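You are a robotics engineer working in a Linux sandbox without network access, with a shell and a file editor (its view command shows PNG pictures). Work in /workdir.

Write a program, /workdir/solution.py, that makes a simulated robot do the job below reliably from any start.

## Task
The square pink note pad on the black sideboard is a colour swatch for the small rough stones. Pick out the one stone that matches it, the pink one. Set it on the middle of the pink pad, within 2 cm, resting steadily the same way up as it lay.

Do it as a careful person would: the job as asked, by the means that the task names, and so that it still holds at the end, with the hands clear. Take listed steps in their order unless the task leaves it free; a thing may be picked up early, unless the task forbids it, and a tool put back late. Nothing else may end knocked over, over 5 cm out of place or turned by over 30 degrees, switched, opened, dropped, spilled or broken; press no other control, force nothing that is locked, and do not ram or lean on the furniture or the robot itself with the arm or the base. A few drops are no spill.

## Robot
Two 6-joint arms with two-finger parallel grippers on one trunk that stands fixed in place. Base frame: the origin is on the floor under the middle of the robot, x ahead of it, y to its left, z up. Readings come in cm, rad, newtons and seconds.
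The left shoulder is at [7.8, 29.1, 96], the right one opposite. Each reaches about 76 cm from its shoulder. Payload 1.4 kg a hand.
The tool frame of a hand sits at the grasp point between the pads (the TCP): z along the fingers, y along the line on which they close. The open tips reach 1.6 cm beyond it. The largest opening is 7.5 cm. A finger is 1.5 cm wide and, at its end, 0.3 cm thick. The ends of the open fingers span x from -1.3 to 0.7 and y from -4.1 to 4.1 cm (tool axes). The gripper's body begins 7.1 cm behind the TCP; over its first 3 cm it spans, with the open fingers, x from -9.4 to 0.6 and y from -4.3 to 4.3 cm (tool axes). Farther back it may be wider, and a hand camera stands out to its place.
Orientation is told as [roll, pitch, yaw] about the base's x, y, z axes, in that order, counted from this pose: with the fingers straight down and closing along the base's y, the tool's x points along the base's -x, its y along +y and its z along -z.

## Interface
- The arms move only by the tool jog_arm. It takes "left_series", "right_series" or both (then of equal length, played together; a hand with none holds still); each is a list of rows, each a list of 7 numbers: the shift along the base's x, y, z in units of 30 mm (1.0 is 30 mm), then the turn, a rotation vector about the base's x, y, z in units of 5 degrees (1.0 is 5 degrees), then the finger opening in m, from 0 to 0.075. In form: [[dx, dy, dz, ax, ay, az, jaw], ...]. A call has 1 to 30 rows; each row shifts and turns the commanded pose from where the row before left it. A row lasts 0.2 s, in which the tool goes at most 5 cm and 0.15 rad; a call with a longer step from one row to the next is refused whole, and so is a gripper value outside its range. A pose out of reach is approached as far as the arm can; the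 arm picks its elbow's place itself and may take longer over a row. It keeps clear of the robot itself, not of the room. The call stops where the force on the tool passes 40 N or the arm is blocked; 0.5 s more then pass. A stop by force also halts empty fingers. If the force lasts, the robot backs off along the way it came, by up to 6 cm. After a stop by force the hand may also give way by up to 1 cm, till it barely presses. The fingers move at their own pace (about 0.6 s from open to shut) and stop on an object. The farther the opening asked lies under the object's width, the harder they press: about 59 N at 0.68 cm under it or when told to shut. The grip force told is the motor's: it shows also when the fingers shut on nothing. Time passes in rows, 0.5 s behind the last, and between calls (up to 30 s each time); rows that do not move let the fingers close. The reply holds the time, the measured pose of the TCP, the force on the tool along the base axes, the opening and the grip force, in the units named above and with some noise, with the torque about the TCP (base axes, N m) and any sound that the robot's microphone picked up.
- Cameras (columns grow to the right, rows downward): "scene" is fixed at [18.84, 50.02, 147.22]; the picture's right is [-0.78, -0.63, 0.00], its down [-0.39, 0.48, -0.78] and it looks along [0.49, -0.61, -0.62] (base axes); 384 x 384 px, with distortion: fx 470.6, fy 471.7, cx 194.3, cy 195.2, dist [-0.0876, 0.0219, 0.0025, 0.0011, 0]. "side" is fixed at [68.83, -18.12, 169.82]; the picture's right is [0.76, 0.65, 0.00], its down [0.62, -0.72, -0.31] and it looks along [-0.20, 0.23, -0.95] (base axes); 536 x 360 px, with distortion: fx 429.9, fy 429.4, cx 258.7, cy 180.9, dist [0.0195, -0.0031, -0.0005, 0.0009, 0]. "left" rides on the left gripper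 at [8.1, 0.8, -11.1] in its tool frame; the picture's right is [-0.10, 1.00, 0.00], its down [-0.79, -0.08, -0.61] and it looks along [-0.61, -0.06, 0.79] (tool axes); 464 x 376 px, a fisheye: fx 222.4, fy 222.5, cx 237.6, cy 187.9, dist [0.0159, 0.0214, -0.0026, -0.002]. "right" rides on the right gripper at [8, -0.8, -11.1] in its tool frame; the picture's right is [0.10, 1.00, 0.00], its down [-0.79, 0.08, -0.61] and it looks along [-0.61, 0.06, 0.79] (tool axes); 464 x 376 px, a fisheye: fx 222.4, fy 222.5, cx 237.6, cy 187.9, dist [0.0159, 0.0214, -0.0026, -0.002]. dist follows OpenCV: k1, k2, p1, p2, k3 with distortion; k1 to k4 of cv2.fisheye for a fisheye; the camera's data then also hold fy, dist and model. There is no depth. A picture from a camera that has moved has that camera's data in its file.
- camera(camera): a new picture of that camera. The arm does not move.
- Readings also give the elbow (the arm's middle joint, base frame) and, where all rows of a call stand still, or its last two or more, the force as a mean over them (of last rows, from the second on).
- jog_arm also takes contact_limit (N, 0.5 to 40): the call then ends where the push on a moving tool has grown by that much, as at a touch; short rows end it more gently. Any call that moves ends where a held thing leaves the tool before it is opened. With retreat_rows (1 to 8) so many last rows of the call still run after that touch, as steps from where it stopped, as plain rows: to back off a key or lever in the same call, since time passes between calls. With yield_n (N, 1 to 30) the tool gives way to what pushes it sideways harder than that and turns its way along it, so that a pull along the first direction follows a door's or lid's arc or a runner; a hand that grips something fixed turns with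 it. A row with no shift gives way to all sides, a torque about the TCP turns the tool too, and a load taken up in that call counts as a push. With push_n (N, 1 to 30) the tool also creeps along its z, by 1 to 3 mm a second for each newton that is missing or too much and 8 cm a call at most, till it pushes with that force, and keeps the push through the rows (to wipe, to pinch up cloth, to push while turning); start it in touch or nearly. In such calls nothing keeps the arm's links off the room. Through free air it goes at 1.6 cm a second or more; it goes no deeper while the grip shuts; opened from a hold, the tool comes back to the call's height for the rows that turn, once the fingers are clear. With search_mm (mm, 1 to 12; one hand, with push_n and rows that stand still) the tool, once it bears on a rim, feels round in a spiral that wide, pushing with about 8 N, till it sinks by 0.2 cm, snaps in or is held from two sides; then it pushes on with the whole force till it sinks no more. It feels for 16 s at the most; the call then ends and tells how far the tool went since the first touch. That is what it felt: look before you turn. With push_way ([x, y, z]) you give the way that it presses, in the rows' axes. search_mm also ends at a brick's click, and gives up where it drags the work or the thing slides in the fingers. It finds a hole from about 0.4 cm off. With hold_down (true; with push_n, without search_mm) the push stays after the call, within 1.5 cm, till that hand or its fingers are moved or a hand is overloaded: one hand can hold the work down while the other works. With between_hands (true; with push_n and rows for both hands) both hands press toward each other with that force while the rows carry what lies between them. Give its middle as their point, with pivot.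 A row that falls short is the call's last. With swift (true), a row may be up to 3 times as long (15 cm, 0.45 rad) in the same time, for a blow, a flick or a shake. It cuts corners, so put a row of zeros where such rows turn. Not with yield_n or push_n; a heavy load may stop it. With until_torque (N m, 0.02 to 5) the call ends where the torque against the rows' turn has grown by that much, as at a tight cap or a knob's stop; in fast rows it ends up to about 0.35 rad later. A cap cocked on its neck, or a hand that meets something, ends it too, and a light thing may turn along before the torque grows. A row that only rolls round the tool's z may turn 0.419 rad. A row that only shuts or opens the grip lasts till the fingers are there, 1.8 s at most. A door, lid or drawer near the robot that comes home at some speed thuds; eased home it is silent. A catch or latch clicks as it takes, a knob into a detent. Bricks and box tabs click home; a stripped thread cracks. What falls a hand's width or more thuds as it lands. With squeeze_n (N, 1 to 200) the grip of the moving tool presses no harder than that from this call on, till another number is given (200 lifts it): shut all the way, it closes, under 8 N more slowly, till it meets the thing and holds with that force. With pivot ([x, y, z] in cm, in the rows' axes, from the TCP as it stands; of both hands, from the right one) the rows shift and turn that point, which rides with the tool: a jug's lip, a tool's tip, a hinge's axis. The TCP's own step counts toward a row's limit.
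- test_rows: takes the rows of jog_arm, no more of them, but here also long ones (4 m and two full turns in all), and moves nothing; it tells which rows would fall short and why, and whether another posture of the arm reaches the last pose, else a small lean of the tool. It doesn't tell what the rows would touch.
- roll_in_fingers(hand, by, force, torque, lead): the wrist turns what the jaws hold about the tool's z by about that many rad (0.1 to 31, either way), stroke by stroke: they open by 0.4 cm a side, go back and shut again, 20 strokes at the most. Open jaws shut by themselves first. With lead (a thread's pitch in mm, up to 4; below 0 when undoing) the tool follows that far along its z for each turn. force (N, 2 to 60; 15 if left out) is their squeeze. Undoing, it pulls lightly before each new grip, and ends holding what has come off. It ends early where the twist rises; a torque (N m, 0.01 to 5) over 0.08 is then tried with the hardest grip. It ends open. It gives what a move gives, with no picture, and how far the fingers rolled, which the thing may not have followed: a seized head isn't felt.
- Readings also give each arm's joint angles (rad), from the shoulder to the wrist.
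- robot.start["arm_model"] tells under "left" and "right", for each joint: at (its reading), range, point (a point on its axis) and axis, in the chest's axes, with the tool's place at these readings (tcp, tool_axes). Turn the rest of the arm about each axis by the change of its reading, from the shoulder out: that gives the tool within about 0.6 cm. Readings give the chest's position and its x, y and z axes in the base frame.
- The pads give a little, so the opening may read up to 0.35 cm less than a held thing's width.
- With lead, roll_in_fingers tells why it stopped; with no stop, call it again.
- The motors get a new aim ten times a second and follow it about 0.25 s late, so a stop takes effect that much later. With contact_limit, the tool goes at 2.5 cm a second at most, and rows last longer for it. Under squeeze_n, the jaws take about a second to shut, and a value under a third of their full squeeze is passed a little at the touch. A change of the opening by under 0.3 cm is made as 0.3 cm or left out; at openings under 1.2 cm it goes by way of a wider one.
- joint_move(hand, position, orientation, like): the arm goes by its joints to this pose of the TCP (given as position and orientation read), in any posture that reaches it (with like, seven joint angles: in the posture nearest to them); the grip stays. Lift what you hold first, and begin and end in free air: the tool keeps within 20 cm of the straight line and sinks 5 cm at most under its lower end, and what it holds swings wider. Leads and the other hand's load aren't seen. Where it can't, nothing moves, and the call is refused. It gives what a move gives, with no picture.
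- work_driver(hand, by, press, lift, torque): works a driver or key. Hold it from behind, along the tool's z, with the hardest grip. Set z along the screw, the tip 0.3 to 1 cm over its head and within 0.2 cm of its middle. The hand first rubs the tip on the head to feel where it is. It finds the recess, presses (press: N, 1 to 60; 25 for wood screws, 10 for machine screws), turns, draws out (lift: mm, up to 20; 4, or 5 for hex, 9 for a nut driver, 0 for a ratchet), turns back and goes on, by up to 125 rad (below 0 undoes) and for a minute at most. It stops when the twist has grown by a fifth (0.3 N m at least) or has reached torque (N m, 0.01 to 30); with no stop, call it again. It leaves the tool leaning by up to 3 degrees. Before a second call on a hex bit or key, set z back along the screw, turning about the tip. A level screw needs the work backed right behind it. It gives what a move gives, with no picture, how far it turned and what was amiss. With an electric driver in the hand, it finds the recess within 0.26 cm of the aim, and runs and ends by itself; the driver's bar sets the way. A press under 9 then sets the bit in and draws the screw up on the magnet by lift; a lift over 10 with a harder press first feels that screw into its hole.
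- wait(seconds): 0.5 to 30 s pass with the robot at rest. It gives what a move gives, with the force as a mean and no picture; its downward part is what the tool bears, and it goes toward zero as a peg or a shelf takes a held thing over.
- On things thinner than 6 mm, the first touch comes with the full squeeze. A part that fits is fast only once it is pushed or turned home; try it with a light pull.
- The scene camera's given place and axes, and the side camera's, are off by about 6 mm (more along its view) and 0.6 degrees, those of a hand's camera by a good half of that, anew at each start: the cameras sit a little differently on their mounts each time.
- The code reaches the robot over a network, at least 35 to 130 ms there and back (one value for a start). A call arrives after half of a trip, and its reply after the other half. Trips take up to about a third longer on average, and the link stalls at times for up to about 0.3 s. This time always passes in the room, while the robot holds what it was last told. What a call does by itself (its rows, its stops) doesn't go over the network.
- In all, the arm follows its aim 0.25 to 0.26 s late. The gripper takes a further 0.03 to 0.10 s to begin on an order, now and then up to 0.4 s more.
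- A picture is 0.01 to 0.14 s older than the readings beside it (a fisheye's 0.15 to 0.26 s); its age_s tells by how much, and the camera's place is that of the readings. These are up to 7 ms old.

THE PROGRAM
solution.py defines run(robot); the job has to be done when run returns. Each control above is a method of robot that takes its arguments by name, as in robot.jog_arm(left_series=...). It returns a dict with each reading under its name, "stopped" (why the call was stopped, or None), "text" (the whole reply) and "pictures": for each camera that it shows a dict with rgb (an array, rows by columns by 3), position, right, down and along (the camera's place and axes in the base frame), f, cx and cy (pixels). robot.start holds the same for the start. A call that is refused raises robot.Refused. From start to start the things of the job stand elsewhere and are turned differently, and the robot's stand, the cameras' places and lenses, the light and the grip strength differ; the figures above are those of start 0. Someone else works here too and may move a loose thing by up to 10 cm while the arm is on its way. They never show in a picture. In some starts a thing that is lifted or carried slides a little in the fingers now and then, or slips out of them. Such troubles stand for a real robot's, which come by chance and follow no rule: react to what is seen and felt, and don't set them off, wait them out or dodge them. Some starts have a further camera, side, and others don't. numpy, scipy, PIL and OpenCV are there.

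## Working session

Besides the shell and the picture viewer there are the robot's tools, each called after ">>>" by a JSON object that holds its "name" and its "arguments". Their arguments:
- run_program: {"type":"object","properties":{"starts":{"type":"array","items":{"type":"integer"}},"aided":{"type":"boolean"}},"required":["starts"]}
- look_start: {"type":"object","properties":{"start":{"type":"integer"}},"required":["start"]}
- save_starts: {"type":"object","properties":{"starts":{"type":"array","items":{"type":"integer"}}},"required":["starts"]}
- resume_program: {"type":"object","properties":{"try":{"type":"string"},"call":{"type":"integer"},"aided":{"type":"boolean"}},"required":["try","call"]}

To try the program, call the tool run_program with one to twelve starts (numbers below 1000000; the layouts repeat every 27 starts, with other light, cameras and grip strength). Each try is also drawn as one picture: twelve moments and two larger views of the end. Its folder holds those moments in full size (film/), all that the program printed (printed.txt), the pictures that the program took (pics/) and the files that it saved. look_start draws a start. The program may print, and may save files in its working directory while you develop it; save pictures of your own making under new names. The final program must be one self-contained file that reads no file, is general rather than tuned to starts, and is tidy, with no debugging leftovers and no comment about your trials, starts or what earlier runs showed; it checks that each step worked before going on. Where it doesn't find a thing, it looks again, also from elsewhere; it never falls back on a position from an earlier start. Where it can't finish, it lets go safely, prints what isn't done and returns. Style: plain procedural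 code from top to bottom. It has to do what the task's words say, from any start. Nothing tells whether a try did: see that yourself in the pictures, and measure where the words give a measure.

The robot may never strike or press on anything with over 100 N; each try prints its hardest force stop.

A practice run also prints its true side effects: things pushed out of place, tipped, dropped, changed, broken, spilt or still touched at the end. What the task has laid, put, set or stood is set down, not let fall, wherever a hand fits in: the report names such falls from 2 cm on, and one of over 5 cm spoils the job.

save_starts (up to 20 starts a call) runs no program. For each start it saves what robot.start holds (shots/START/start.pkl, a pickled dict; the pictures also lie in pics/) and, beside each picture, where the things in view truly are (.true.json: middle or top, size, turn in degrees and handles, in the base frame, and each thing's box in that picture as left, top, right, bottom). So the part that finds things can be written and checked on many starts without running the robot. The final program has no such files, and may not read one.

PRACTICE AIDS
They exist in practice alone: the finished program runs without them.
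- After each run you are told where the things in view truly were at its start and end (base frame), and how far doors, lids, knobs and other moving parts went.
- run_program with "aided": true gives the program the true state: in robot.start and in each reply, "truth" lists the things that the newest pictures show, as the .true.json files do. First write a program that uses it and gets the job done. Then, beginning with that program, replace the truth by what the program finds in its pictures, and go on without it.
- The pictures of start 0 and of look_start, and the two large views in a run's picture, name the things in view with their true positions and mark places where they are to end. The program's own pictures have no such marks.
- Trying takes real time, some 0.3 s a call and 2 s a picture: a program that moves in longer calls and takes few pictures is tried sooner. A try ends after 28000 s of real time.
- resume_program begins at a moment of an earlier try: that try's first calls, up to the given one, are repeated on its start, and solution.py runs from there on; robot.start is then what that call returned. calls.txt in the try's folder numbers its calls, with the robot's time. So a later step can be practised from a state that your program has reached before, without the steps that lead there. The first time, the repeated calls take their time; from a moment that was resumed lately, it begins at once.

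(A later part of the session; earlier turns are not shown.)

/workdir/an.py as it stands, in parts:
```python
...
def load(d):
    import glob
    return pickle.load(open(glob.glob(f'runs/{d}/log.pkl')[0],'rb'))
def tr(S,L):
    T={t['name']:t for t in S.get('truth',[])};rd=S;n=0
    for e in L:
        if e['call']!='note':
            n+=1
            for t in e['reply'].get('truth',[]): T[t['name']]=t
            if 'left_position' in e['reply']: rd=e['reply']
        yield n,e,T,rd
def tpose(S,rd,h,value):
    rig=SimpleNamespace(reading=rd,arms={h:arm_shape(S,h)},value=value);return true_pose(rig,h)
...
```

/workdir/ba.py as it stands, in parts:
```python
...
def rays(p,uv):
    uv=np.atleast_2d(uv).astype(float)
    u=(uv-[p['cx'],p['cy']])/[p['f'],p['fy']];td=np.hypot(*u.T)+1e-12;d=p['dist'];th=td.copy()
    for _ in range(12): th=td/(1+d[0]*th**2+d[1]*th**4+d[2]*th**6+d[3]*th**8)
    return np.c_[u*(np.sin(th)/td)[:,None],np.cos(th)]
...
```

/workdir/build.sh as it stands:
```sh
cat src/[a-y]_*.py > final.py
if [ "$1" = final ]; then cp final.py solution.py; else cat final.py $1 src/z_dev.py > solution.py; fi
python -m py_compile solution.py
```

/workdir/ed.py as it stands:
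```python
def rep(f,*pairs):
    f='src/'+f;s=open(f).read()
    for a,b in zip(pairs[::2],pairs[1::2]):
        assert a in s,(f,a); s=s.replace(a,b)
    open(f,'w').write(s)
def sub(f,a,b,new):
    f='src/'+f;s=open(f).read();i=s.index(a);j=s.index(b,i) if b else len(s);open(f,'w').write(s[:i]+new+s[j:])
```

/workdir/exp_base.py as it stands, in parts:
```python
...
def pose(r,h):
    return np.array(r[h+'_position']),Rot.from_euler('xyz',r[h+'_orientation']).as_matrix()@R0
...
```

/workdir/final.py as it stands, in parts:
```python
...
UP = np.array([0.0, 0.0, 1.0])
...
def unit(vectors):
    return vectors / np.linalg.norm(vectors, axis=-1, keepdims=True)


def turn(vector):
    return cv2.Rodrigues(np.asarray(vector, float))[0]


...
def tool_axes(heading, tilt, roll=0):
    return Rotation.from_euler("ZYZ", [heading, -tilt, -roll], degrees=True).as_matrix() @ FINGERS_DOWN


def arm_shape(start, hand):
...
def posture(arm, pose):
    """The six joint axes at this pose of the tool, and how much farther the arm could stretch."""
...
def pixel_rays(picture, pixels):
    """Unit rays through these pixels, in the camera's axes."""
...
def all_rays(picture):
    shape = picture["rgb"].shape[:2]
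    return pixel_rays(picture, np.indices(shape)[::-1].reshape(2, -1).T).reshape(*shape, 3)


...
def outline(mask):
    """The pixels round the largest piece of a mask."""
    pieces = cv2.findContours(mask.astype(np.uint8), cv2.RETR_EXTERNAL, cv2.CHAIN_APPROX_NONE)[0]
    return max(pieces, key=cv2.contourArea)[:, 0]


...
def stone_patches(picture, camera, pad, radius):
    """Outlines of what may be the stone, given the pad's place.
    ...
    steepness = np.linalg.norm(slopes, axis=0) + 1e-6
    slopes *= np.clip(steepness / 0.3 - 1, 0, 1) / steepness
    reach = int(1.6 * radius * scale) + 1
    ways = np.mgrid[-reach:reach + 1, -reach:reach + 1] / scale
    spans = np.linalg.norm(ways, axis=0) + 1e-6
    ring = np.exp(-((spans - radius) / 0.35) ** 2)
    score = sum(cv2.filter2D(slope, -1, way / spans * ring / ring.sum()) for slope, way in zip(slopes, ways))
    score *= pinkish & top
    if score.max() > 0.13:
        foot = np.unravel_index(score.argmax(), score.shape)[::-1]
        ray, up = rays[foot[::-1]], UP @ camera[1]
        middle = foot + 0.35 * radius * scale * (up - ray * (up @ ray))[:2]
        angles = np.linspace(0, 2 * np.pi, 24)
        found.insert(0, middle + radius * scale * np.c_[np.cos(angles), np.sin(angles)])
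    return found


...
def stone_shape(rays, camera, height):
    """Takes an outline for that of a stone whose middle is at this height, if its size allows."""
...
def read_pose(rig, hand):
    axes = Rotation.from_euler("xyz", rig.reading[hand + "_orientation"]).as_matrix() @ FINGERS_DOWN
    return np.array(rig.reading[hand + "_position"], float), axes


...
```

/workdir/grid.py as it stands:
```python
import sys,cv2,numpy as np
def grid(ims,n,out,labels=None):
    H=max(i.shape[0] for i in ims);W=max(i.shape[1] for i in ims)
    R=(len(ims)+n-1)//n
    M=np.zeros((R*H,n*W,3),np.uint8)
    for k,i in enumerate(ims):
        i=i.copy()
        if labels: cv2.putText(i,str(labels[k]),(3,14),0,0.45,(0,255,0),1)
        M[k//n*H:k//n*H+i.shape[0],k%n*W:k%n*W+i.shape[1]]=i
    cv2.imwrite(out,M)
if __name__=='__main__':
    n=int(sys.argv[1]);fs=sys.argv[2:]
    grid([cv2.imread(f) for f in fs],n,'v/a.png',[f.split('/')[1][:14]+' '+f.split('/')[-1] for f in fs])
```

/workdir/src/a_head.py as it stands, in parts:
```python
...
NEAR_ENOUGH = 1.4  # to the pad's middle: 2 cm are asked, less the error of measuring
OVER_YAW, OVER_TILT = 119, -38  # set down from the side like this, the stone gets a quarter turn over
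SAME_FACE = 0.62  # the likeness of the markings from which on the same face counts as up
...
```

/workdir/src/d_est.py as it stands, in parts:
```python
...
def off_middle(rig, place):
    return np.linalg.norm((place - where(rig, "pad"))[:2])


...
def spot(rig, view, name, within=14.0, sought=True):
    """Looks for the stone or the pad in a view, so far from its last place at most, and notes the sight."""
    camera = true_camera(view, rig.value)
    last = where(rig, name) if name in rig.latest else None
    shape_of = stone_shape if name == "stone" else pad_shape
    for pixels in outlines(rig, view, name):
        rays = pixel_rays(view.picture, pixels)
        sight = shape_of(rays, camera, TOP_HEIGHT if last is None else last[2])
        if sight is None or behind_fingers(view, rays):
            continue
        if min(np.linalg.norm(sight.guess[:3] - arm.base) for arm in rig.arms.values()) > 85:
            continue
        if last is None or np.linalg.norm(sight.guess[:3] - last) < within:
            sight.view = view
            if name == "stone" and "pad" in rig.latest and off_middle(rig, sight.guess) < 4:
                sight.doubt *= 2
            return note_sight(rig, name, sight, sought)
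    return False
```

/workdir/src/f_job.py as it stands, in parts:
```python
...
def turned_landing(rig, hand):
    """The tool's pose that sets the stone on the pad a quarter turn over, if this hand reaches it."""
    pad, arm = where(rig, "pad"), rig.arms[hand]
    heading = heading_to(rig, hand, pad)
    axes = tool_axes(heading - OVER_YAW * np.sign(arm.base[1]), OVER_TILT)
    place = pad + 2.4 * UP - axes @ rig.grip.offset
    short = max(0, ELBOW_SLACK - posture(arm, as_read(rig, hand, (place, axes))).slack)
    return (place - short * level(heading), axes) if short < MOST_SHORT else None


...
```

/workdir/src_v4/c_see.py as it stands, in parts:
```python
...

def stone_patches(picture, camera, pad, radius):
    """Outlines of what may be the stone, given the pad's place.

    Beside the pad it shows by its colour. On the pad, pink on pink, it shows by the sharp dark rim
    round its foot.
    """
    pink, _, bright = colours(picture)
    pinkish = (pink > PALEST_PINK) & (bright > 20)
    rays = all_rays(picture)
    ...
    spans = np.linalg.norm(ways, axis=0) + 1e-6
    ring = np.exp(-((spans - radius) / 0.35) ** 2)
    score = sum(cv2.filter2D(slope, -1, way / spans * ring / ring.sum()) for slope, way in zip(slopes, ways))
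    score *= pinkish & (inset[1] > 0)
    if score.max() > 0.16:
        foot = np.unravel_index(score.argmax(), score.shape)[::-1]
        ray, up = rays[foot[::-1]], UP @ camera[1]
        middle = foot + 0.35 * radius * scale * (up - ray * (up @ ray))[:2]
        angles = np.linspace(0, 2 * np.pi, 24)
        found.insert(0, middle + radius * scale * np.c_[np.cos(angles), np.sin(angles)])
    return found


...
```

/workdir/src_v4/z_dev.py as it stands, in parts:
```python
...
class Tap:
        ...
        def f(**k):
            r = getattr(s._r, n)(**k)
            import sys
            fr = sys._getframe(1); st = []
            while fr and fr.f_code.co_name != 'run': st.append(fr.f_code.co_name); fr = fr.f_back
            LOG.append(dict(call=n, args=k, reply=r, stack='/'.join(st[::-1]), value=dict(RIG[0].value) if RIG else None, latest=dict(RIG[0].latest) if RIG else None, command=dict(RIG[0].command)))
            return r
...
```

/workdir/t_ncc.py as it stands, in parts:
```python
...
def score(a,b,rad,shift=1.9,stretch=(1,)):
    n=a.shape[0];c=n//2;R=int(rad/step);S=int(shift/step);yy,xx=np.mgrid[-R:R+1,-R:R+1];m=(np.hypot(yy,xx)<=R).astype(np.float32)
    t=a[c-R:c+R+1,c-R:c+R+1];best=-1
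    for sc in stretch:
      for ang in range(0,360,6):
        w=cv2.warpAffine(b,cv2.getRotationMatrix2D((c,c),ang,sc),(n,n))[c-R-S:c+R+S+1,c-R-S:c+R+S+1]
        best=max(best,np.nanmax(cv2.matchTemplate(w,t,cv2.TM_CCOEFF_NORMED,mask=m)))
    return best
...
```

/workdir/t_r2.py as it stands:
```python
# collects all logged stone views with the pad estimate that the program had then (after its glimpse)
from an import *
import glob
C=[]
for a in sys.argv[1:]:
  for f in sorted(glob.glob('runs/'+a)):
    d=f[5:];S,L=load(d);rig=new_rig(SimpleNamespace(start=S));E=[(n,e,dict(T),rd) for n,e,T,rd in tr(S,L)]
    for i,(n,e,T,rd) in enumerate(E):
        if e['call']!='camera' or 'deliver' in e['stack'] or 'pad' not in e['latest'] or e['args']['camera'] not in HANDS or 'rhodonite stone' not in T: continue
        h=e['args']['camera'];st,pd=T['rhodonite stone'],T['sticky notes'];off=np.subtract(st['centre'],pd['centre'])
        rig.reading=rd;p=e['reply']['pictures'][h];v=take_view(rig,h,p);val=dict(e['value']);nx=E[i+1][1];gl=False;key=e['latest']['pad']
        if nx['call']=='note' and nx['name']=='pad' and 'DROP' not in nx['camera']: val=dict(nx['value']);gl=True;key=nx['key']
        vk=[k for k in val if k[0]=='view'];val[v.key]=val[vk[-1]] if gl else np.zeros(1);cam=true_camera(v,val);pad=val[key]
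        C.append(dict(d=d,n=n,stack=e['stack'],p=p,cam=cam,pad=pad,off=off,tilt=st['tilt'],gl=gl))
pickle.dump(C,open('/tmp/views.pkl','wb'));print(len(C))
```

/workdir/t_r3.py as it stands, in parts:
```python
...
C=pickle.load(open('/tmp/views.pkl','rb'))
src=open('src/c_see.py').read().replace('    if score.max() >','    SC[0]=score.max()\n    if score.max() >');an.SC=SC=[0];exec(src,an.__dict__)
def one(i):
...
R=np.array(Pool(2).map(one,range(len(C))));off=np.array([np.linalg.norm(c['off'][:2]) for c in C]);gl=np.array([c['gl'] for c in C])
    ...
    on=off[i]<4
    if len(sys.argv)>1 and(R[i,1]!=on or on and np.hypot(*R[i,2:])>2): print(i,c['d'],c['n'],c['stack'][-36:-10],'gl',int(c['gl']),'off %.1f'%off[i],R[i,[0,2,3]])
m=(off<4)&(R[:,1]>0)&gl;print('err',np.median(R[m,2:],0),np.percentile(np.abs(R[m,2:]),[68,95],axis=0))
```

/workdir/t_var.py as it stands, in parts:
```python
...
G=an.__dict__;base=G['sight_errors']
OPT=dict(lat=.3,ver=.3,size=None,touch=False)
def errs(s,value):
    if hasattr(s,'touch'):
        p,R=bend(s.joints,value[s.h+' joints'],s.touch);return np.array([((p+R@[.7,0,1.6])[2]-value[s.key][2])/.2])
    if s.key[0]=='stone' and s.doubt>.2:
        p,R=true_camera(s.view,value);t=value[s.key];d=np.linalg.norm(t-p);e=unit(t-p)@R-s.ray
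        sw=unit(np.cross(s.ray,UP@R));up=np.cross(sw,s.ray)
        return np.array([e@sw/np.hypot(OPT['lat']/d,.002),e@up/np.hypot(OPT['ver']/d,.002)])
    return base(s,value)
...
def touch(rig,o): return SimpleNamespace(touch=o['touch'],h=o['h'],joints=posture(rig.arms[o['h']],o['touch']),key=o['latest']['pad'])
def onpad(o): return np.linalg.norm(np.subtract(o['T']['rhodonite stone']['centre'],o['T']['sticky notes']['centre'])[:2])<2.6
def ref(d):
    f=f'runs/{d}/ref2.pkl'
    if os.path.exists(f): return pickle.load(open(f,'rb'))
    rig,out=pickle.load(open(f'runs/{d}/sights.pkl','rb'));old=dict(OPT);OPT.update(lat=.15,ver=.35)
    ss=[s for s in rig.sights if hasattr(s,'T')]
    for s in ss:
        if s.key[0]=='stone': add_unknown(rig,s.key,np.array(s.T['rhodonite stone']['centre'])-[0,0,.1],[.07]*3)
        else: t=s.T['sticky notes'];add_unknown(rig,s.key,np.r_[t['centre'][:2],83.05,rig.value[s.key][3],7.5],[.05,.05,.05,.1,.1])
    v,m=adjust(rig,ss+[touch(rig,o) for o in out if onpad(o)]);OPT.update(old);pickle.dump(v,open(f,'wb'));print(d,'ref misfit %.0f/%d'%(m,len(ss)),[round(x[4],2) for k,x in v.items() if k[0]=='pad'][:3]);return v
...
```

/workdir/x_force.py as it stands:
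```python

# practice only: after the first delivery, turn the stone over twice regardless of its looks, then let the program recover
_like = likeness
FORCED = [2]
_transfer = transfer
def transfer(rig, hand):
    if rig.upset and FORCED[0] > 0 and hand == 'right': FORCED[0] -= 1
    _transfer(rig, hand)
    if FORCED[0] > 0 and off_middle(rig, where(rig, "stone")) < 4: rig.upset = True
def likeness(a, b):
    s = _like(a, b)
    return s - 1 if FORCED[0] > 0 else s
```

```bash
cd /workdir && python t_r2.py '02[1-6]*' && cat > t_r4.py <<'E'
# crops of the pad with the ring drawn: run calls...
from an import *
from grid import grid
C=pickle.load(open('/tmp/views.pkl','rb'));ims=[];lab=[]
for a in sys.argv[2:]:
  d,cs=a.split(':')
  for c in C:
    if c['d']==d and str(c['n']) in cs.split(','):
        p=c['p'];P=stone_patches(p,c['cam'],c['pad'],1.45);rays=all_rays(p);X=c['pad'][:3]+c['off']-[0,0,.6];k=(rays@(unit(X-c['cam'][0])@c['cam'][1])).argmax();cy,cx=np.unravel_index(k,rays.shape[:2])
        r=int(4.5*222/np.linalg.norm(X-c['cam'][0]));z=240/(2*r);im=cv2.resize(cv2.getRectSubPix(p['rgb'],(2*r,int(1.5*r)),(float(cx),float(cy))),(240,180),interpolation=cv2.INTER_CUBIC)[...,::-1].copy()
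        for q in P[:1]:
            for x,y in q: cv2.circle(im,(int(120+(x-cx)*z),int(90+(y-cy)*z)),1,(0,255,0),-1)
        cv2.circle(im,(120,90),2,(255,0,0),-1);ims.append(im);lab.append(f"{d[9:]} {c['n']} T{c['tilt']}")
grid(ims,int(sys.argv[1]),'v/a.png',lab)
E
python t_r4.py 6 026_start45:141,143,145,147,149,151,169,171,173,175,177 026_start11:57,59,61,63,65 026_start52:101,103,105,107,109
```

```text
1064
```

View /workdir/v/a.png

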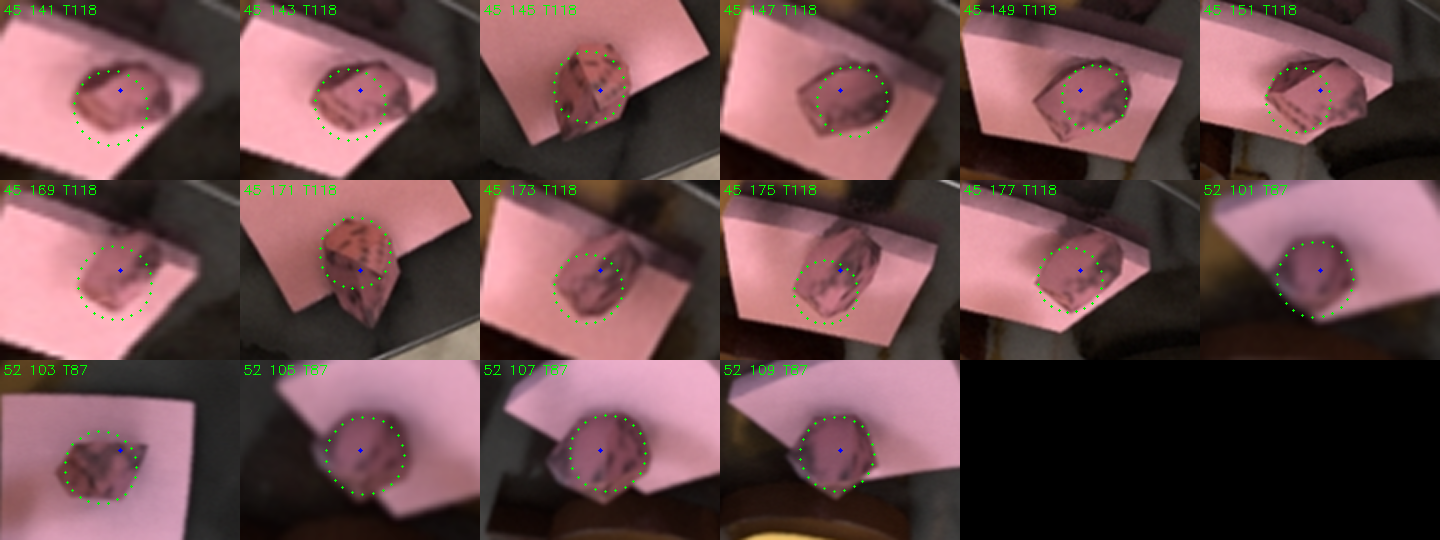

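```bash
cd /workdir && cat > t_gc.py <<'E'
from an import *
from grid import grid
from multiprocessing import Pool
C=pickle.load(open('/tmp/views.pkl','rb'))
O=dict(a=.5,b=1.15,c=1.8,it=3,N=80,mode='gc',smooth=.03)
def refine(p,middle,r):
    N=O['N'];z=N/(4.4*r);M=np.array([[z,0,N/2-z*middle[0]],[0,z,N/2-z*middle[1]]])
    im=cv2.warpAffine(p['rgb'],M,(N,N),flags=cv2.INTER_CUBIC,borderMode=cv2.BORDER_REPLICATE)
    s=np.linalg.norm(np.indices((N,N))-N/2,axis=0)/z/r
    m=np.select([s<O['a'],s<O['b'],s<O['c']],[cv2.GC_FGD,cv2.GC_PR_FGD,cv2.GC_PR_BGD],cv2.GC_BGD).astype(np.uint8)
    cv2.setRNGSeed(0);cv2.grabCut(im,m,None,None,None,O['it'],cv2.GC_INIT_WITH_MASK)
    return middle+(outline(m%2)-N/2)/z
def one(a):
    i,opt=a;O.update(opt);c=C[i];p=c['p'];P=stone_patches(p,c['cam'],c['pad'],1.45)
    if not(P and P[0].dtype==float): return None
    ring=P[0];mid=ring[:-1].mean(0);r=np.linalg.norm(ring[0]-mid);px=refine(p,mid,r) if O['mode']!='ring' else ring
    X=c['pad'][:3]+c['off']-[0,0,.65];d=np.linalg.norm(X-c['cam'][0]);t=unit(X-c['cam'][0])@c['cam'][1];sw=unit(np.cross(t,UP@c['cam'][1]));up=np.cross(sw,t)
    s=stone_shape(pixel_rays(p,px),c['cam'],X[2])
    return (px,(np.r_[s.ray@sw*d,s.ray@up*d,s.radius] if s else np.full(3,np.nan)),mid,r)
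if __name__=='__main__':
    I=[i for i,c in enumerate(C) if np.linalg.norm(c['off'][:2])<4 and not c['d'].startswith('022')];Pl=Pool(2);np.set_printoptions(precision=2)
    I=I[::2]
    for a in sys.argv[1:]:
        opt=dict(O);opt.update(eval('dict(%s)'%a));R=Pl.map(one,[(i,opt) for i in I]);print(a)
        for nm,f in(('up gl',lambda c:c['tilt']<10 and c['gl']),('tumb gl',lambda c:c['tilt']>10 and c['gl']),('up',lambda c:c['tilt']<10 and not c['gl']),('tumb',lambda c:c['tilt']>10 and not c['gl'])):
            A=np.array([r[1] for i,r in zip(I,R) if r and f(C[i])]);print('  ',nm,len(A),'nan',np.isnan(A[:,0]).sum(),'mean',np.nanmean(A,0),'sd',np.nanstd(A,0),'max',np.nanmax(np.abs(A[:,:2]),0))
    ims=[];lab=[];rng=np.random.default_rng(1)
    for k in rng.permutation(len(I))[:40]:
        if not R[k]: continue
        c=C[I[k]];px,e,mid,r=R[k];h=int(2.6*r);z=150/(2*h);im=cv2.resize(cv2.getRectSubPix(c['p']['rgb'],(2*h,2*h),tuple(map(float,mid))),(150,150),interpolation=cv2.INTER_CUBIC)[...,::-1].copy()
        cv2.polylines(im,[((px-mid)*z+75).astype(np.int32)],True,(0,255,0));ims.append(im);lab.append('%.1f %.1f'%tuple(e[:2]))
    grid(ims,10,'v/a.png',lab)
E
time python t_gc.py "mode='ring'" ""
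```

```text
mode='ring'
   up gl 129 nan 0 mean [-0.07  0.04  1.38] sd [0.19 0.32 0.05] max [0.97 0.76]
   tumb gl 37 nan 0 mean [0.04 0.20 1.37] sd [0.26 0.30 0.05] max [0.64 0.65]
   up 111 nan 0 mean [-0.08  0.04  1.36] sd [0.34 0.39 0.08] max [1.14 1.96]
   tumb 54 nan 0 mean [0.09 0.18 1.31] sd [0.45 0.33 0.06] max [1.28 1.40]

   up gl 129 nan 0 mean [-0.02 -0.04  1.48] sd [0.18 0.21 0.12] max [0.58 0.62]
   tumb gl 37 nan 0 mean [0.05 0.10 1.49] sd [0.22 0.20 0.11] max [0.87 0.56]
   up 111 nan 0 mean [-0.02  0.04  1.49] sd [0.31 0.39 0.09] max [0.95 1.65]
   tumb 54 nan 0 mean [0.12 0.30 1.52] sd [0.36 0.28 0.14] max [1.15 1.28]
real	0m56.345s
user	1m41.084s
sys	0m7.471s
```

View /workdir/v/a.png

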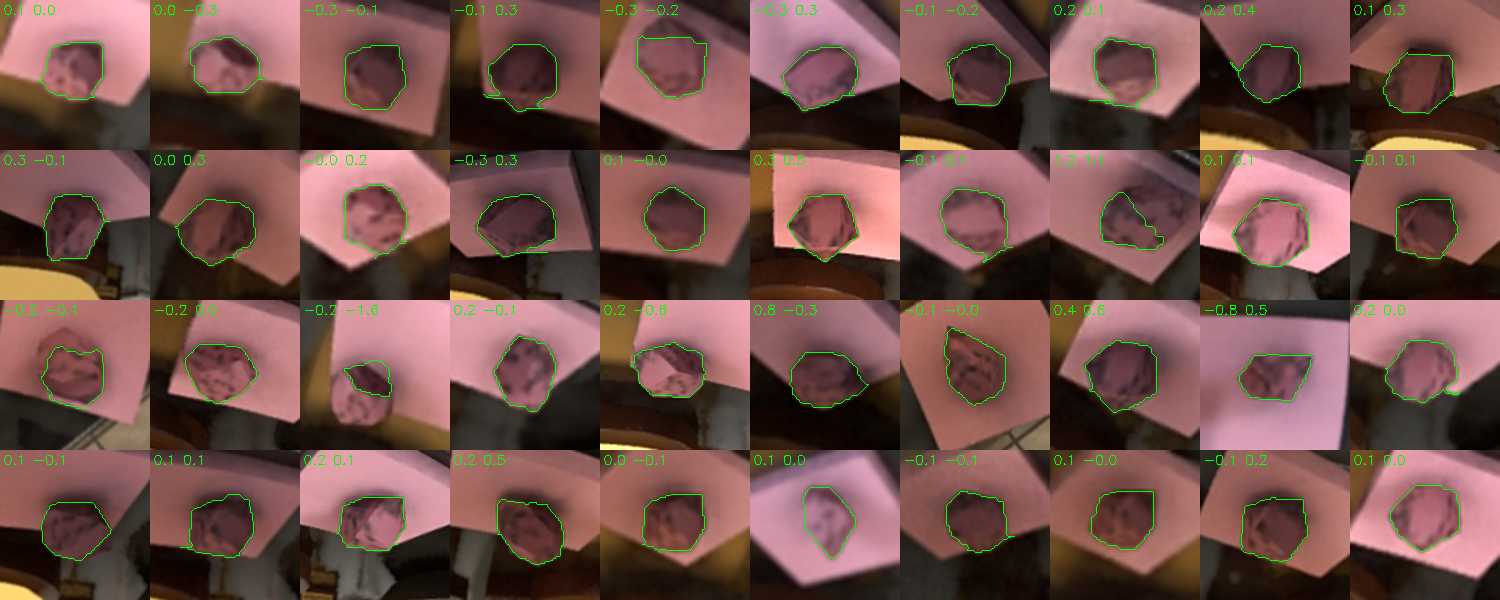

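```bash
cd /workdir && python - <<'E'
s=open('t_gc.py').read()
s=s.replace("return middle+(outline(m%2)-N/2)/z","return middle+(outline(ndimage.binary_opening(m%2,iterations=O['op']))-N/2)/z").replace("smooth=.03","op=3,passes=1")
s=s.replace("px=refine(p,mid,r) if O['mode']!='ring' else ring","px=ring\n    for _ in range(O['passes']): px=refine(p,px.mean(0),r)")
open('t_gc.py','w').write(s)
E
python t_gc.py "" "passes=2" "a=.3,passes=2" "a=.6,b=1.3,c=2,passes=2" "a=.7,b=1.2,c=1.8,passes=2"
```

```text
   up gl 129 nan 0 mean [-0.03 -0.07  1.45] sd [0.18 0.21 0.12] max [0.57 0.73]
   tumb gl 37 nan 0 mean [0.04 0.07 1.45] sd [0.20 0.19 0.11] max [0.69 0.49]
   up 111 nan 0 mean [-0.02  0.03  1.46] sd [0.31 0.39 0.09] max [0.93 1.68]
   tumb 54 nan 0 mean [0.11 0.28 1.48] sd [0.36 0.28 0.13] max [1.18 1.28]
passes=2
   up gl 129 nan 0 mean [-0.02 -0.06  1.46] sd [0.18 0.21 0.12] max [0.57 0.77]
   tumb gl 37 nan 0 mean [0.04 0.08 1.45] sd [0.19 0.20 0.11] max [0.69 0.49]
   up 111 nan 0 mean [-0.02  0.04  1.47] sd [0.31 0.37 0.06] max [0.93 1.41]
   tumb 54 nan 0 mean [0.11 0.28 1.49] sd [0.36 0.28 0.14] max [1.15 1.28]
a=.3,passes=2
   up gl 129 nan 4 mean [-0.04 -0.07  1.44] sd [0.22 0.22 0.17] max [0.99 0.71]
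   tumb gl 37 nan 0 mean [0.03 0.08 1.45] sd [0.22 0.20 0.12] max [0.90 0.49]
   up 111 nan 1 mean [-0.02  0.04  1.47] sd [0.31 0.37 0.07] max [0.93 1.41]
   tumb 54 nan 1 mean [0.10 0.27 1.50] sd [0.37 0.27 0.11] max [1.15 1.28]
a=.6,b=1.3,c=2,passes=2
   up gl 129 nan 0 mean [-0.00 -0.04  1.50] sd [0.15 0.21 0.12] max [0.54 0.72]
   tumb gl 37 nan 0 mean [0.06 0.09 1.48] sd [0.18 0.20 0.08] max [0.58 0.48]
   up 111 nan 0 mean [-0.01  0.04  1.49] sd [0.31 0.37 0.06] max [0.93 1.45]
   tumb 54 nan 0 mean [0.10 0.28 1.52] sd [0.36 0.29 0.15] max [1.15 1.28]
a=.7,b=1.2,c=1.8,passes=2
   up gl 129 nan 0 mean [ 0.01 -0.05  1.48] sd [0.15 0.20 0.10] max [0.52 0.62]
   tumb gl 37 nan 0 mean [0.06 0.09 1.47] sd [0.19 0.20 0.09] max [0.58 0.48]
   up 111 nan 0 mean [-0.01  0.03  1.48] sd [0.31 0.37 0.06] max [0.93 1.41]
   tumb 54 nan 0 mean [0.10 0.26 1.51] sd [0.35 0.25 0.10] max [0.86 1.28]
```

```bash
cd /workdir && python - <<'E'
from ed import *
rep('c_see.py','def stone_patches(','''def traced(picture, middle, radius):
    """The outline of a roundish thing, given roughly its middle and its radius in pixels."""
    size, reach = 80, 2.2
    zoom = size / (2 * reach * radius)
    spans = np.linalg.norm(np.indices((size, size)) - size / 2, axis=0) / (zoom * radius)
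    seeds = np.select([spans < 0.7, spans < 1.2, spans < 1.8], [cv2.GC_FGD, cv2.GC_PR_FGD, cv2.GC_PR_BGD], cv2.GC_BGD)
    for _ in range(2):
        crop = cv2.warpAffine(picture["rgb"], np.c_[zoom * np.eye(2), size / 2 - zoom * middle], (size, size),
                              flags=cv2.INTER_CUBIC, borderMode=cv2.BORDER_REPLICATE)
        labels = cv2.grabCut(crop, seeds.astype(np.uint8), None, None, None, 3, cv2.GC_INIT_WITH_MASK)[0]
        inside = ndimage.binary_opening(np.isin(labels, [cv2.GC_FGD, cv2.GC_PR_FGD]), iterations=3)
        pixels = middle + (outline(inside) - size / 2) / zoom
        middle = pixels.mean(axis=0)
    return pixels


def stone_patches(''','''        angles = np.linspace(0, 2 * np.pi, 24)
        found.insert(0, middle + radius * scale * np.c_[np.cos(angles), np.sin(angles)])
''','''        found.insert(0, traced(picture, middle, radius * scale))
''')
rep('d_est.py','''            if name == "stone" and "pad" in rig.latest and off_middle(rig, sight.guess) < 4:
                sight.doubt *= 2
''','')
E
sh build.sh x_force.py; export OMP_NUM_THREADS=1 OPENBLAS_NUM_THREADS=1; rm runs/*/ref2.pkl; time python replay.py '024*' '025*' '026*'
```

```text
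real	6m39.839s
user	12m58.920s
sys	0m5.452s
```

```bash
cd /workdir && export OMP_NUM_THREADS=1 OPENBLAS_NUM_THREADS=1; sed -i "s/if s.key\[0\]=='stone' and s.doubt>.2:/if s.key[0]=='stone' and hasattr(s,'T') and onpad(dict(T=s.T),4):/; s/def onpad(o):/def onpad(o,r=2.6):/; s/\[:2\])<2.6/[:2])<r/; s/OPT=dict(lat=.3,ver=.3/OPT=dict(lat=.15,ver=.15/; s/OPT.update(lat=.15,ver=.35)/OPT.update(lat=.15,ver=.2)/" t_var.py; time python t_var.py '024*,025*,026*' '' 'lat=.25,ver=.25' 'size=(7.5,.1)' 'touch=True' | grep -v misfit
```

```text
024_start37 l[0.3 0.3] r[0.1 0.8] r[0.6 0.3] r[-0.2  0.7] r[-0.5  0.6]
024_start39 l[0.1 0.6] r[-0.4  0.7] r[0.4 0.2] r[-0.5  0.7] r[-0.2  0.2]
024_start43 l[0.1 0.8] r[-0.7  0.7] r[0.4 0.4] r[-0.6  0.7] r[0.3 0.4]
025_start11 l[0.1 0.4] r[-0.8  0.6]F r[-1.6  0.8]F r[-1.5  0.9]F r[-1.1  0.7]F
025_start45 l[0.1 0.5] r[-0.6  0.9]
025_start46 l[0.1 0.2] r[-0.3  0.7] r[0.8 0.3] r[0.1 0.9]
025_start47 l[0.1 0.4] r[-0.5  0.8] r[1.5 0.5] r[0.3 1.1]F r[0.0 1.6]F
025_start48 l[0.0 0.2] r[-0.2  1.0] r[0.5 0.7] r[0.1 0.8]
025_start50 l[0.7 0.2] l[1.7 0.1] l[1.1 0.2] r[0.6 1.1]F r[-0.0  1.0]
025_start51 l[1.5 0.1] l[0.6 0.1] r[-0.0  0.8] r[0.6 0.5] r[0.3 0.5]
025_start52 l[0.6 0.2] r[0.3 0.8] r[0.5 0.8] r[0.6 0.6]F r[0.6 0.7]F
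026_start11 l[0.1 0.4] r[-0.8  0.5]F r[-1.0  0.6] r[-0.4  0.3] r[0.1 0.4]
026_start45 l[0.3 0.4] r[-0.5  0.7] r[0.5 0.3] r[1.9 0.5]F r[-0.2  0.5]F
026_start47 l[0.3 0.4] l[0.1 0.6] r[0.1 0.6] r[0.6 0.2] r[0.4 0.4]
026_start50 l[0.3 0.3] r[0.4 0.8] r[0.0 0.8]
026_start51 l[0.4 0.4] r[-0.2  0.7] r[0.3 0.3] r[-0.2  0.5]
026_start52 l[0.9 0.2] r[0.3 0.7] r[1.3 0.3] r[0.6 0.5]
   left 21 mean [-0.38 -0.00  0.33] sd [0.34 0.21 0.18] fw range -1.2 0.2
   right 55 mean [-0.10  0.05 -0.03] sd [0.34 0.18 0.20] fw range -1.4 0.6
lat=.25,ver=.25
   left 21 mean [-0.38 -0.00  0.33] sd [0.34 0.21 0.18] fw range -1.2 0.2
   right 55 mean [-0.14  0.06 -0.03] sd [0.36 0.18 0.18] fw range -1.6 0.7
size=(7.5,.1)
   left 21 mean [-0.40 -0.00  0.34] sd [0.34 0.21 0.18] fw range -1.2 0.2
   right 55 mean [-0.12  0.07 -0.01] sd [0.34 0.18 0.20] fw range -1.4 0.6
touch=True
   left 21 mean [-0.38 -0.00  0.33] sd [0.34 0.21 0.18] fw range -1.2 0.2
   right 55 mean [-0.10  0.06 -0.02] sd [0.33 0.18 0.14] fw range -1.4 0.5
real	2m58.140s
user	5m50.487s
sys	0m0.228s
```

```bash
cd /workdir && export OMP_NUM_THREADS=1 OPENBLAS_NUM_THREADS=1; python t_r3.py v | grep -v "022_start39\|025_start52\|025_start45"; cat > t_land.py <<'E'
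from an import *
import glob
np.set_printoptions(precision=1,suppress=True,sign='+');A=[];B=[]
for a in sys.argv[1:]:
  for f in sorted(glob.glob('runs/'+a)):
    d=f[5:];S,L=load(d);E=[(n,e,dict(T),rd) for n,e,T,rd in tr(S,L) if e['call']=='jog_arm']
    for i,(n,e,T,rd) in enumerate(E[:-2]):
        if 'let_go/set_jaw' in e['stack'] and 'deliver/touch_down' in E[i-1][1]['stack']:
            h='left' if 'left_series' in e['args'] else 'right';p,R=tpose(S,rd,h,e['value']);T2=E[i+2][2];s0=E[i-1][2]['rhodonite stone'];s=T2['rhodonite stone'];pd=np.array(T2['sticky notes']['centre'])
            Z=turn(UP*np.arctan2(pd[1]-(30 if h=='left' else -30),pd[0]-6));o=(s['centre']-pd)@Z
            if abs(R[2,1])>.3: A.append(o[:2]);print(d[:3],d[9:],'held at',((s0['centre']-pd)@Z)[:2],'T%d'%s0['tilt'],'->',o[:2],'T%d'%s['tilt'])
            elif h=='left': B.append(o[:2])
np.set_printoptions(precision=2);print('turned',np.mean(A,0),np.std(A,0),'plain left',len(B),np.mean(B,0),np.std(B,0))
E
python t_land.py '02[56]*'
```

```text
on<2 glimpse 1 278 notop 0 [0.21 0.27 0.31 0.43 0.57 0.63 0.69]
on<2 glimpse 0 210 notop 5 [0.12 0.23 0.30 0.41 0.54 0.59 0.65]
on 2-4 glimpse 1 73 notop 0 [0.11 0.14 0.19 0.31 0.40 0.46 0.52]
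on 2-4 glimpse 0 131 notop 0 [0.08 0.09 0.17 0.28 0.40 0.44 0.60]
empty glimpse 1 175 notop 0 [0.00 0.00 0.00 0.00 0.00 0.00 0.00]
empty glimpse 0 121 notop 23 [0.00 0.00 0.00 0.01 0.06 0.16 0.18]
311 023_start43 136 do_job/survey/measure gl 0 off 3.6 [0.11  nan  nan]
476 024_start43 156 oll_over/pick/pick/measure gl 0 off 1.0 [ 0.27  1.88 -0.75]
494 024_start43 288 oll_over/pick/pick/measure gl 0 off 0.4 [ 0.23  2.04 -0.55]
618 025_start47 7 do_job/top_face/measure gl 0 off 23.0 [ 0.16 24.06 -0.10]
696 025_start50 40 sfer/transfer/pick/measure gl 0 off 24.9 [  0.16  16.85 -14.57]
876 026_start45 7 do_job/top_face/measure gl 0 off 22.7 [ 0.16 24.36  0.14]
941 026_start47 7 do_job/top_face/measure gl 0 off 23.0 [ 0.18 24.31 -0.49]
975 026_start47 265 do_job/top_face/measure gl 1 off 2.2 [0.11  nan  nan]
979 026_start47 273 sfer/transfer/pick/measure gl 0 off 2.2 [0.09  nan  nan]
err [-0.04 -0.01] [[0.32 0.13]
 [0.69 0.32]]
025 45 held at [-2.4 +0.9] T53 -> [-2.7 -0.4] T0
025 46 held at [-0.8 -1.7] T111 -> [+2.1 -0.9] T0
025 47 held at [-1.5 -0.5] T59 -> [-0.7 -0.0] T76
025 47 held at [-2.9 -0.9] T125 -> [-0.8 -2.1] T0
turned [-0.49 -0.86] [+1.70 +0.76] plain left 13 [-0.38 +0.19] [+0.52 +0.21]
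```

```bash
cd /workdir && export OMP_NUM_THREADS=1 OPENBLAS_NUM_THREADS=1; sed -i 's/if abs(R\[2,1\])>.3:/if abs((R[:,1]@Z)[0])>.5:/' t_land.py; python t_land.py '02[456]*' | tail -34 | awk '{printf "%s | ", $0; if (NR%2==0) print ""}' | sed 's/held at//g'; echo; sed -i 's/score.max() > 0.13/score.max() > 0.07/' src/c_see.py; sed -i 's/R\[i,1\]!=on or on and np.hypot(\*R\[i,2:\])>2/on and R[i,0]<.16/' t_r3.py; python t_r3.py v | tail -n +7 | grep -v 022_start39
```

```text
025 45  [-2.4 +0.9] T53 -> [-2.7 -0.4] T0 | 025 46  [-0.1 -1.1] T73 -> [-1.1 -1.1] T87 | 
025 46  [-0.8 -1.7] T111 -> [+2.1 -0.9] T0 | 025 47  [-1.5 -0.5] T59 -> [-0.7 -0.0] T76 | 
025 47  [-2.9 -0.9] T125 -> [-0.8 -2.1] T0 | 025 48  [-0.7 -0.2] T86 -> [-1.3 +1.6] T0 | 
025 48  [-0.9 +0.1] T86 -> [-0.2 -2.2] T0 | 025 50  [+1.4 -0.1] T79 -> [+1.9 -2.4] T0 | 
025 51  [+0.2 -0.0] T91 -> [-0.1 -0.4] T87 | 025 51  [+0.4 +0.2] T91 -> [+1.0 +1.2] T59 | 
025 51  [+0.2 +0.1] T43 -> [+0.2 -1.1] T0 | 025 52  [+0.3 -0.6] T91 -> [+0.9 -2.8] T0 | 
025 52  [+0.5 -0.3] T91 -> [-0.2 +0.4] T118 | 026 11  [+0.6 -1.0] T69 -> [+0.6 -1.0] T69 | 
026 11  [-1.0 -0.3] T93 -> [-2.0 +0.3] T118 | 026 11  [-0.8 +0.1] T40 -> [-1.8 +0.3] T0 | 
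026 45  [-1.5 +0.2] T96 -> [-1.7 -0.7] T69 | 026 45  [-2.5 +1.1] T97 -> [-2.8 +1.8] T118 | 
026 47  [-1.3 -0.6] T95 -> [-0.9 -1.2] T69 | 026 47  [-1.5 +0.3] T93 -> [-2.3 +1.0] T118 | 
026 47  [-1.6 -0.1] T43 -> [-2.2 -0.1] T0 | 026 51  [+0.1 -0.1] T98 -> [-0.5 -0.7] T87 | 
026 51  [-0.7 -0.1] T89 -> [-1.1 +1.2] T118 | 026 51  [+0.0 +0.1] T43 -> [-0.7 +0.2] T0 | 
026 52  [+0.4 -0.4] T99 -> [-0.1 -1.1] T87 | 026 52  [-0.2 +0.1] T89 -> [-0.4 +1.1] T118 | 
026 52  [-0.2 -0.3] T33 -> [-0.9 -0.0] T0 | turned [-0.64 -0.35] [+1.25 +1.21] plain left 16 [-0.27 +0.17] [+0.53 +0.22] | 

311 023_start43 136 do_job/survey/measure gl 0 off 3.6 [0.11 0.18 0.53]
569 025_start45 103 sfer/transfer/pick/measure gl 0 off 2.7 [ 0.09 -1.45  1.59]
572 025_start45 109 sfer/transfer/pick/measure gl 0 off 2.7 [ 0.09 99.00 99.00]
575 025_start45 115 sfer/transfer/pick/measure gl 0 off 2.7 [ 0.08 99.00 99.00]
578 025_start45 121 sfer/transfer/pick/measure gl 0 off 2.7 [ 0.08 -0.41 -0.09]
581 025_start45 127 sfer/transfer/pick/measure gl 0 off 2.7 [ 0.10 -0.39 -0.16]
584 025_start45 133 sfer/transfer/pick/measure gl 0 off 2.7 [ 0.11 -0.40 -0.13]
671 025_start48 80 do_job/top_face/measure gl 1 off 2.1 [ 0.15  0.16 -0.12]
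677 025_start48 121 do_job/top_face/measure gl 0 off 2.2 [ 0.15  1.09 -0.97]
896 026_start45 145 do_job/top_face/measure gl 0 off 3.4 [ 0.15 -0.02  0.40]
898 026_start45 149 sfer/transfer/pick/measure gl 0 off 3.4 [0.15 1.23 0.44]
901 026_start45 171 do_job/top_face/measure gl 0 off 3.8 [ 0.15  0.02 -0.02]
973 026_start47 261 do_job/top_face/measure gl 1 off 2.2 [ 0.14  0.01 -0.08]
975 026_start47 265 do_job/top_face/measure gl 1 off 2.2 [ 0.11  0.64 -0.23]
977 026_start47 269 do_job/top_face/measure gl 1 off 2.2 [ 0.14  0.52 -0.27]
979 026_start47 273 sfer/transfer/pick/measure gl 0 off 2.2 [ 0.09 -1.98 -1.51]
err [-0.04 -0.01] [[0.32 0.13]
 [0.69 0.34]]
```

```bash
cd /workdir && python - <<'E'
from ed import *
rep('c_see.py','score.max() > 0.07','score.max() > 0.1','found.insert(0, traced(','found.insert(0 if score.max() > 0.2 else len(found), traced(')
E
sh build.sh x_force.py; cat > t_ik.py <<'E'
from an import *
S,L=load('026_start45');arm=arm_shape(S,'right')
def q(pose):
    j=posture(arm,pose);R=pose[1];b=j.ways[4];side=j.ways[1];link=np.cross(b,side)
    return j.slack,np.degrees(np.arcsin(R[:,2]@side)),np.degrees(np.arctan2(b@R[:,1],b@R[:,0])),np.degrees(np.arctan2(np.cross(unit(j.points[3]-j.elbow),link)@side,unit(j.points[3]-j.elbow)@link))
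for n,e,T,rd in tr(S,L):
    if e['call']=='jog_arm' and 'let_go/set_jaw' in e['stack'] and 'right_series' in e['args']:
        rig=SimpleNamespace(reading=rd);print(n,np.array(q(read_pose(rig,'right'))),np.degrees(rd['right_joint angles']))
for c in ([62.7,-6.3,85.4],[62.3,-17,85.4],[47,-13,85.4]):
  c=np.array(c);h=np.degrees(np.arctan2(c[1]+30,c[0]-6));print(c)
  for f,t in ((119,-38),(119,-45),(119,-52),(125,-38),(125,-45),(130,-45),(130,-52),(135,-45)): print('  ',f,t,np.array(q((c,tool_axes(h+f,t)))),'cam z %.1f'%(tool_axes(h+f,t)@[8,0,-11.1])[2])
E
python t_ik.py
```

```text
92 [  0.5 -38.7 107.6  75.4] [  36.7   74.0    0.0   30.3   61.6  128.6 -107.7]
138 [  0.6 -39.9 107.2  73.8] [  37.5   73.7    0.0   31.6   60.3  129.9 -107.2]
166 [11.4 -2.1 -2.0 -4.8] [ 25.3  45.0   0.0  91.3 -18.5  92.1   1.9]
190 [14.1 -2.3 -2.0 -9.0] [ 25.7  40.2   0.0 100.4 -22.9  92.4   2.0]
223 [ 8.4 -2.9 -1.8 32.3] [25.9 38.9  0.0 80.2 18.5 92.9  1.9]
[62.7 -6.3 85.4]
   119 -38 [ -1.3 -36.1 110.8  85.0] cam z 13.7
   119 -45 [ -0.5 -42.9 111.5  80.7] cam z 13.5
   119 -52 [  0.3 -49.7 112.9  69.6] cam z 13.1
   125 -38 [  0.6 -34.5 118.5  71.7] cam z 13.7
   125 -45 [  1.7 -40.9 119.8  60.1] cam z 13.5
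   130 -45 [  3.4 -38.8 126.5  49.4] cam z 13.5
   130 -52 [  4.6 -44.7 129.3  38.3] cam z 13.1
   135 -45 [  5.0 -36.2 132.9  40.8] cam z 13.5
[ 62.3 -17.0  85.4]
   119 -38 [  2.2 -36.3 109.8  69.1] cam z 13.7
   119 -45 [  3.0 -43.2 110.2  62.1] cam z 13.5
   119 -52 [  3.7 -50.0 111.4  54.9] cam z 13.1
   125 -38 [  4.1 -34.7 117.5  58.3] cam z 13.7
   125 -45 [  5.1 -41.3 118.6  49.9] cam z 13.5
   130 -45 [  6.9 -39.2 125.5  41.3] cam z 13.5
   130 -52 [  8.0 -45.2 128.1  31.2] cam z 13.1
   135 -45 [  8.5 -36.6 132.0  33.7] cam z 13.5
[ 47.0 -13.0  85.4]
   119 -38 [ 14.5 -37.1 104.3  47.0] cam z 13.7
   119 -45 [ 15.1 -44.2 103.6  42.5] cam z 13.5
   119 -52 [ 15.6 -51.2 103.4  37.8] cam z 13.1
   125 -38 [ 16.5 -35.9 112.3  39.4] cam z 13.7
   125 -45 [ 17.4 -42.8 112.4  33.1] cam z 13.5
   130 -45 [ 19.2 -41.0 119.6  25.6] cam z 13.5
   130 -52 [ 20.2 -47.6 121.3  16.9] cam z 13.1
   135 -45 [ 20.9 -38.7 126.7  18.6] cam z 13.5
```

```bash
cd /workdir && sed -i 's/OVER_YAW, OVER_TILT = 119, -38/OVER_YAW, OVER_TILT = 122, -42/' src/a_head.py && sed -i 's/pad + 2.4 \* UP/pad + 2.1 * UP/' src/f_job.py && sh build.sh x_force.py
```

```text
(no output)
```

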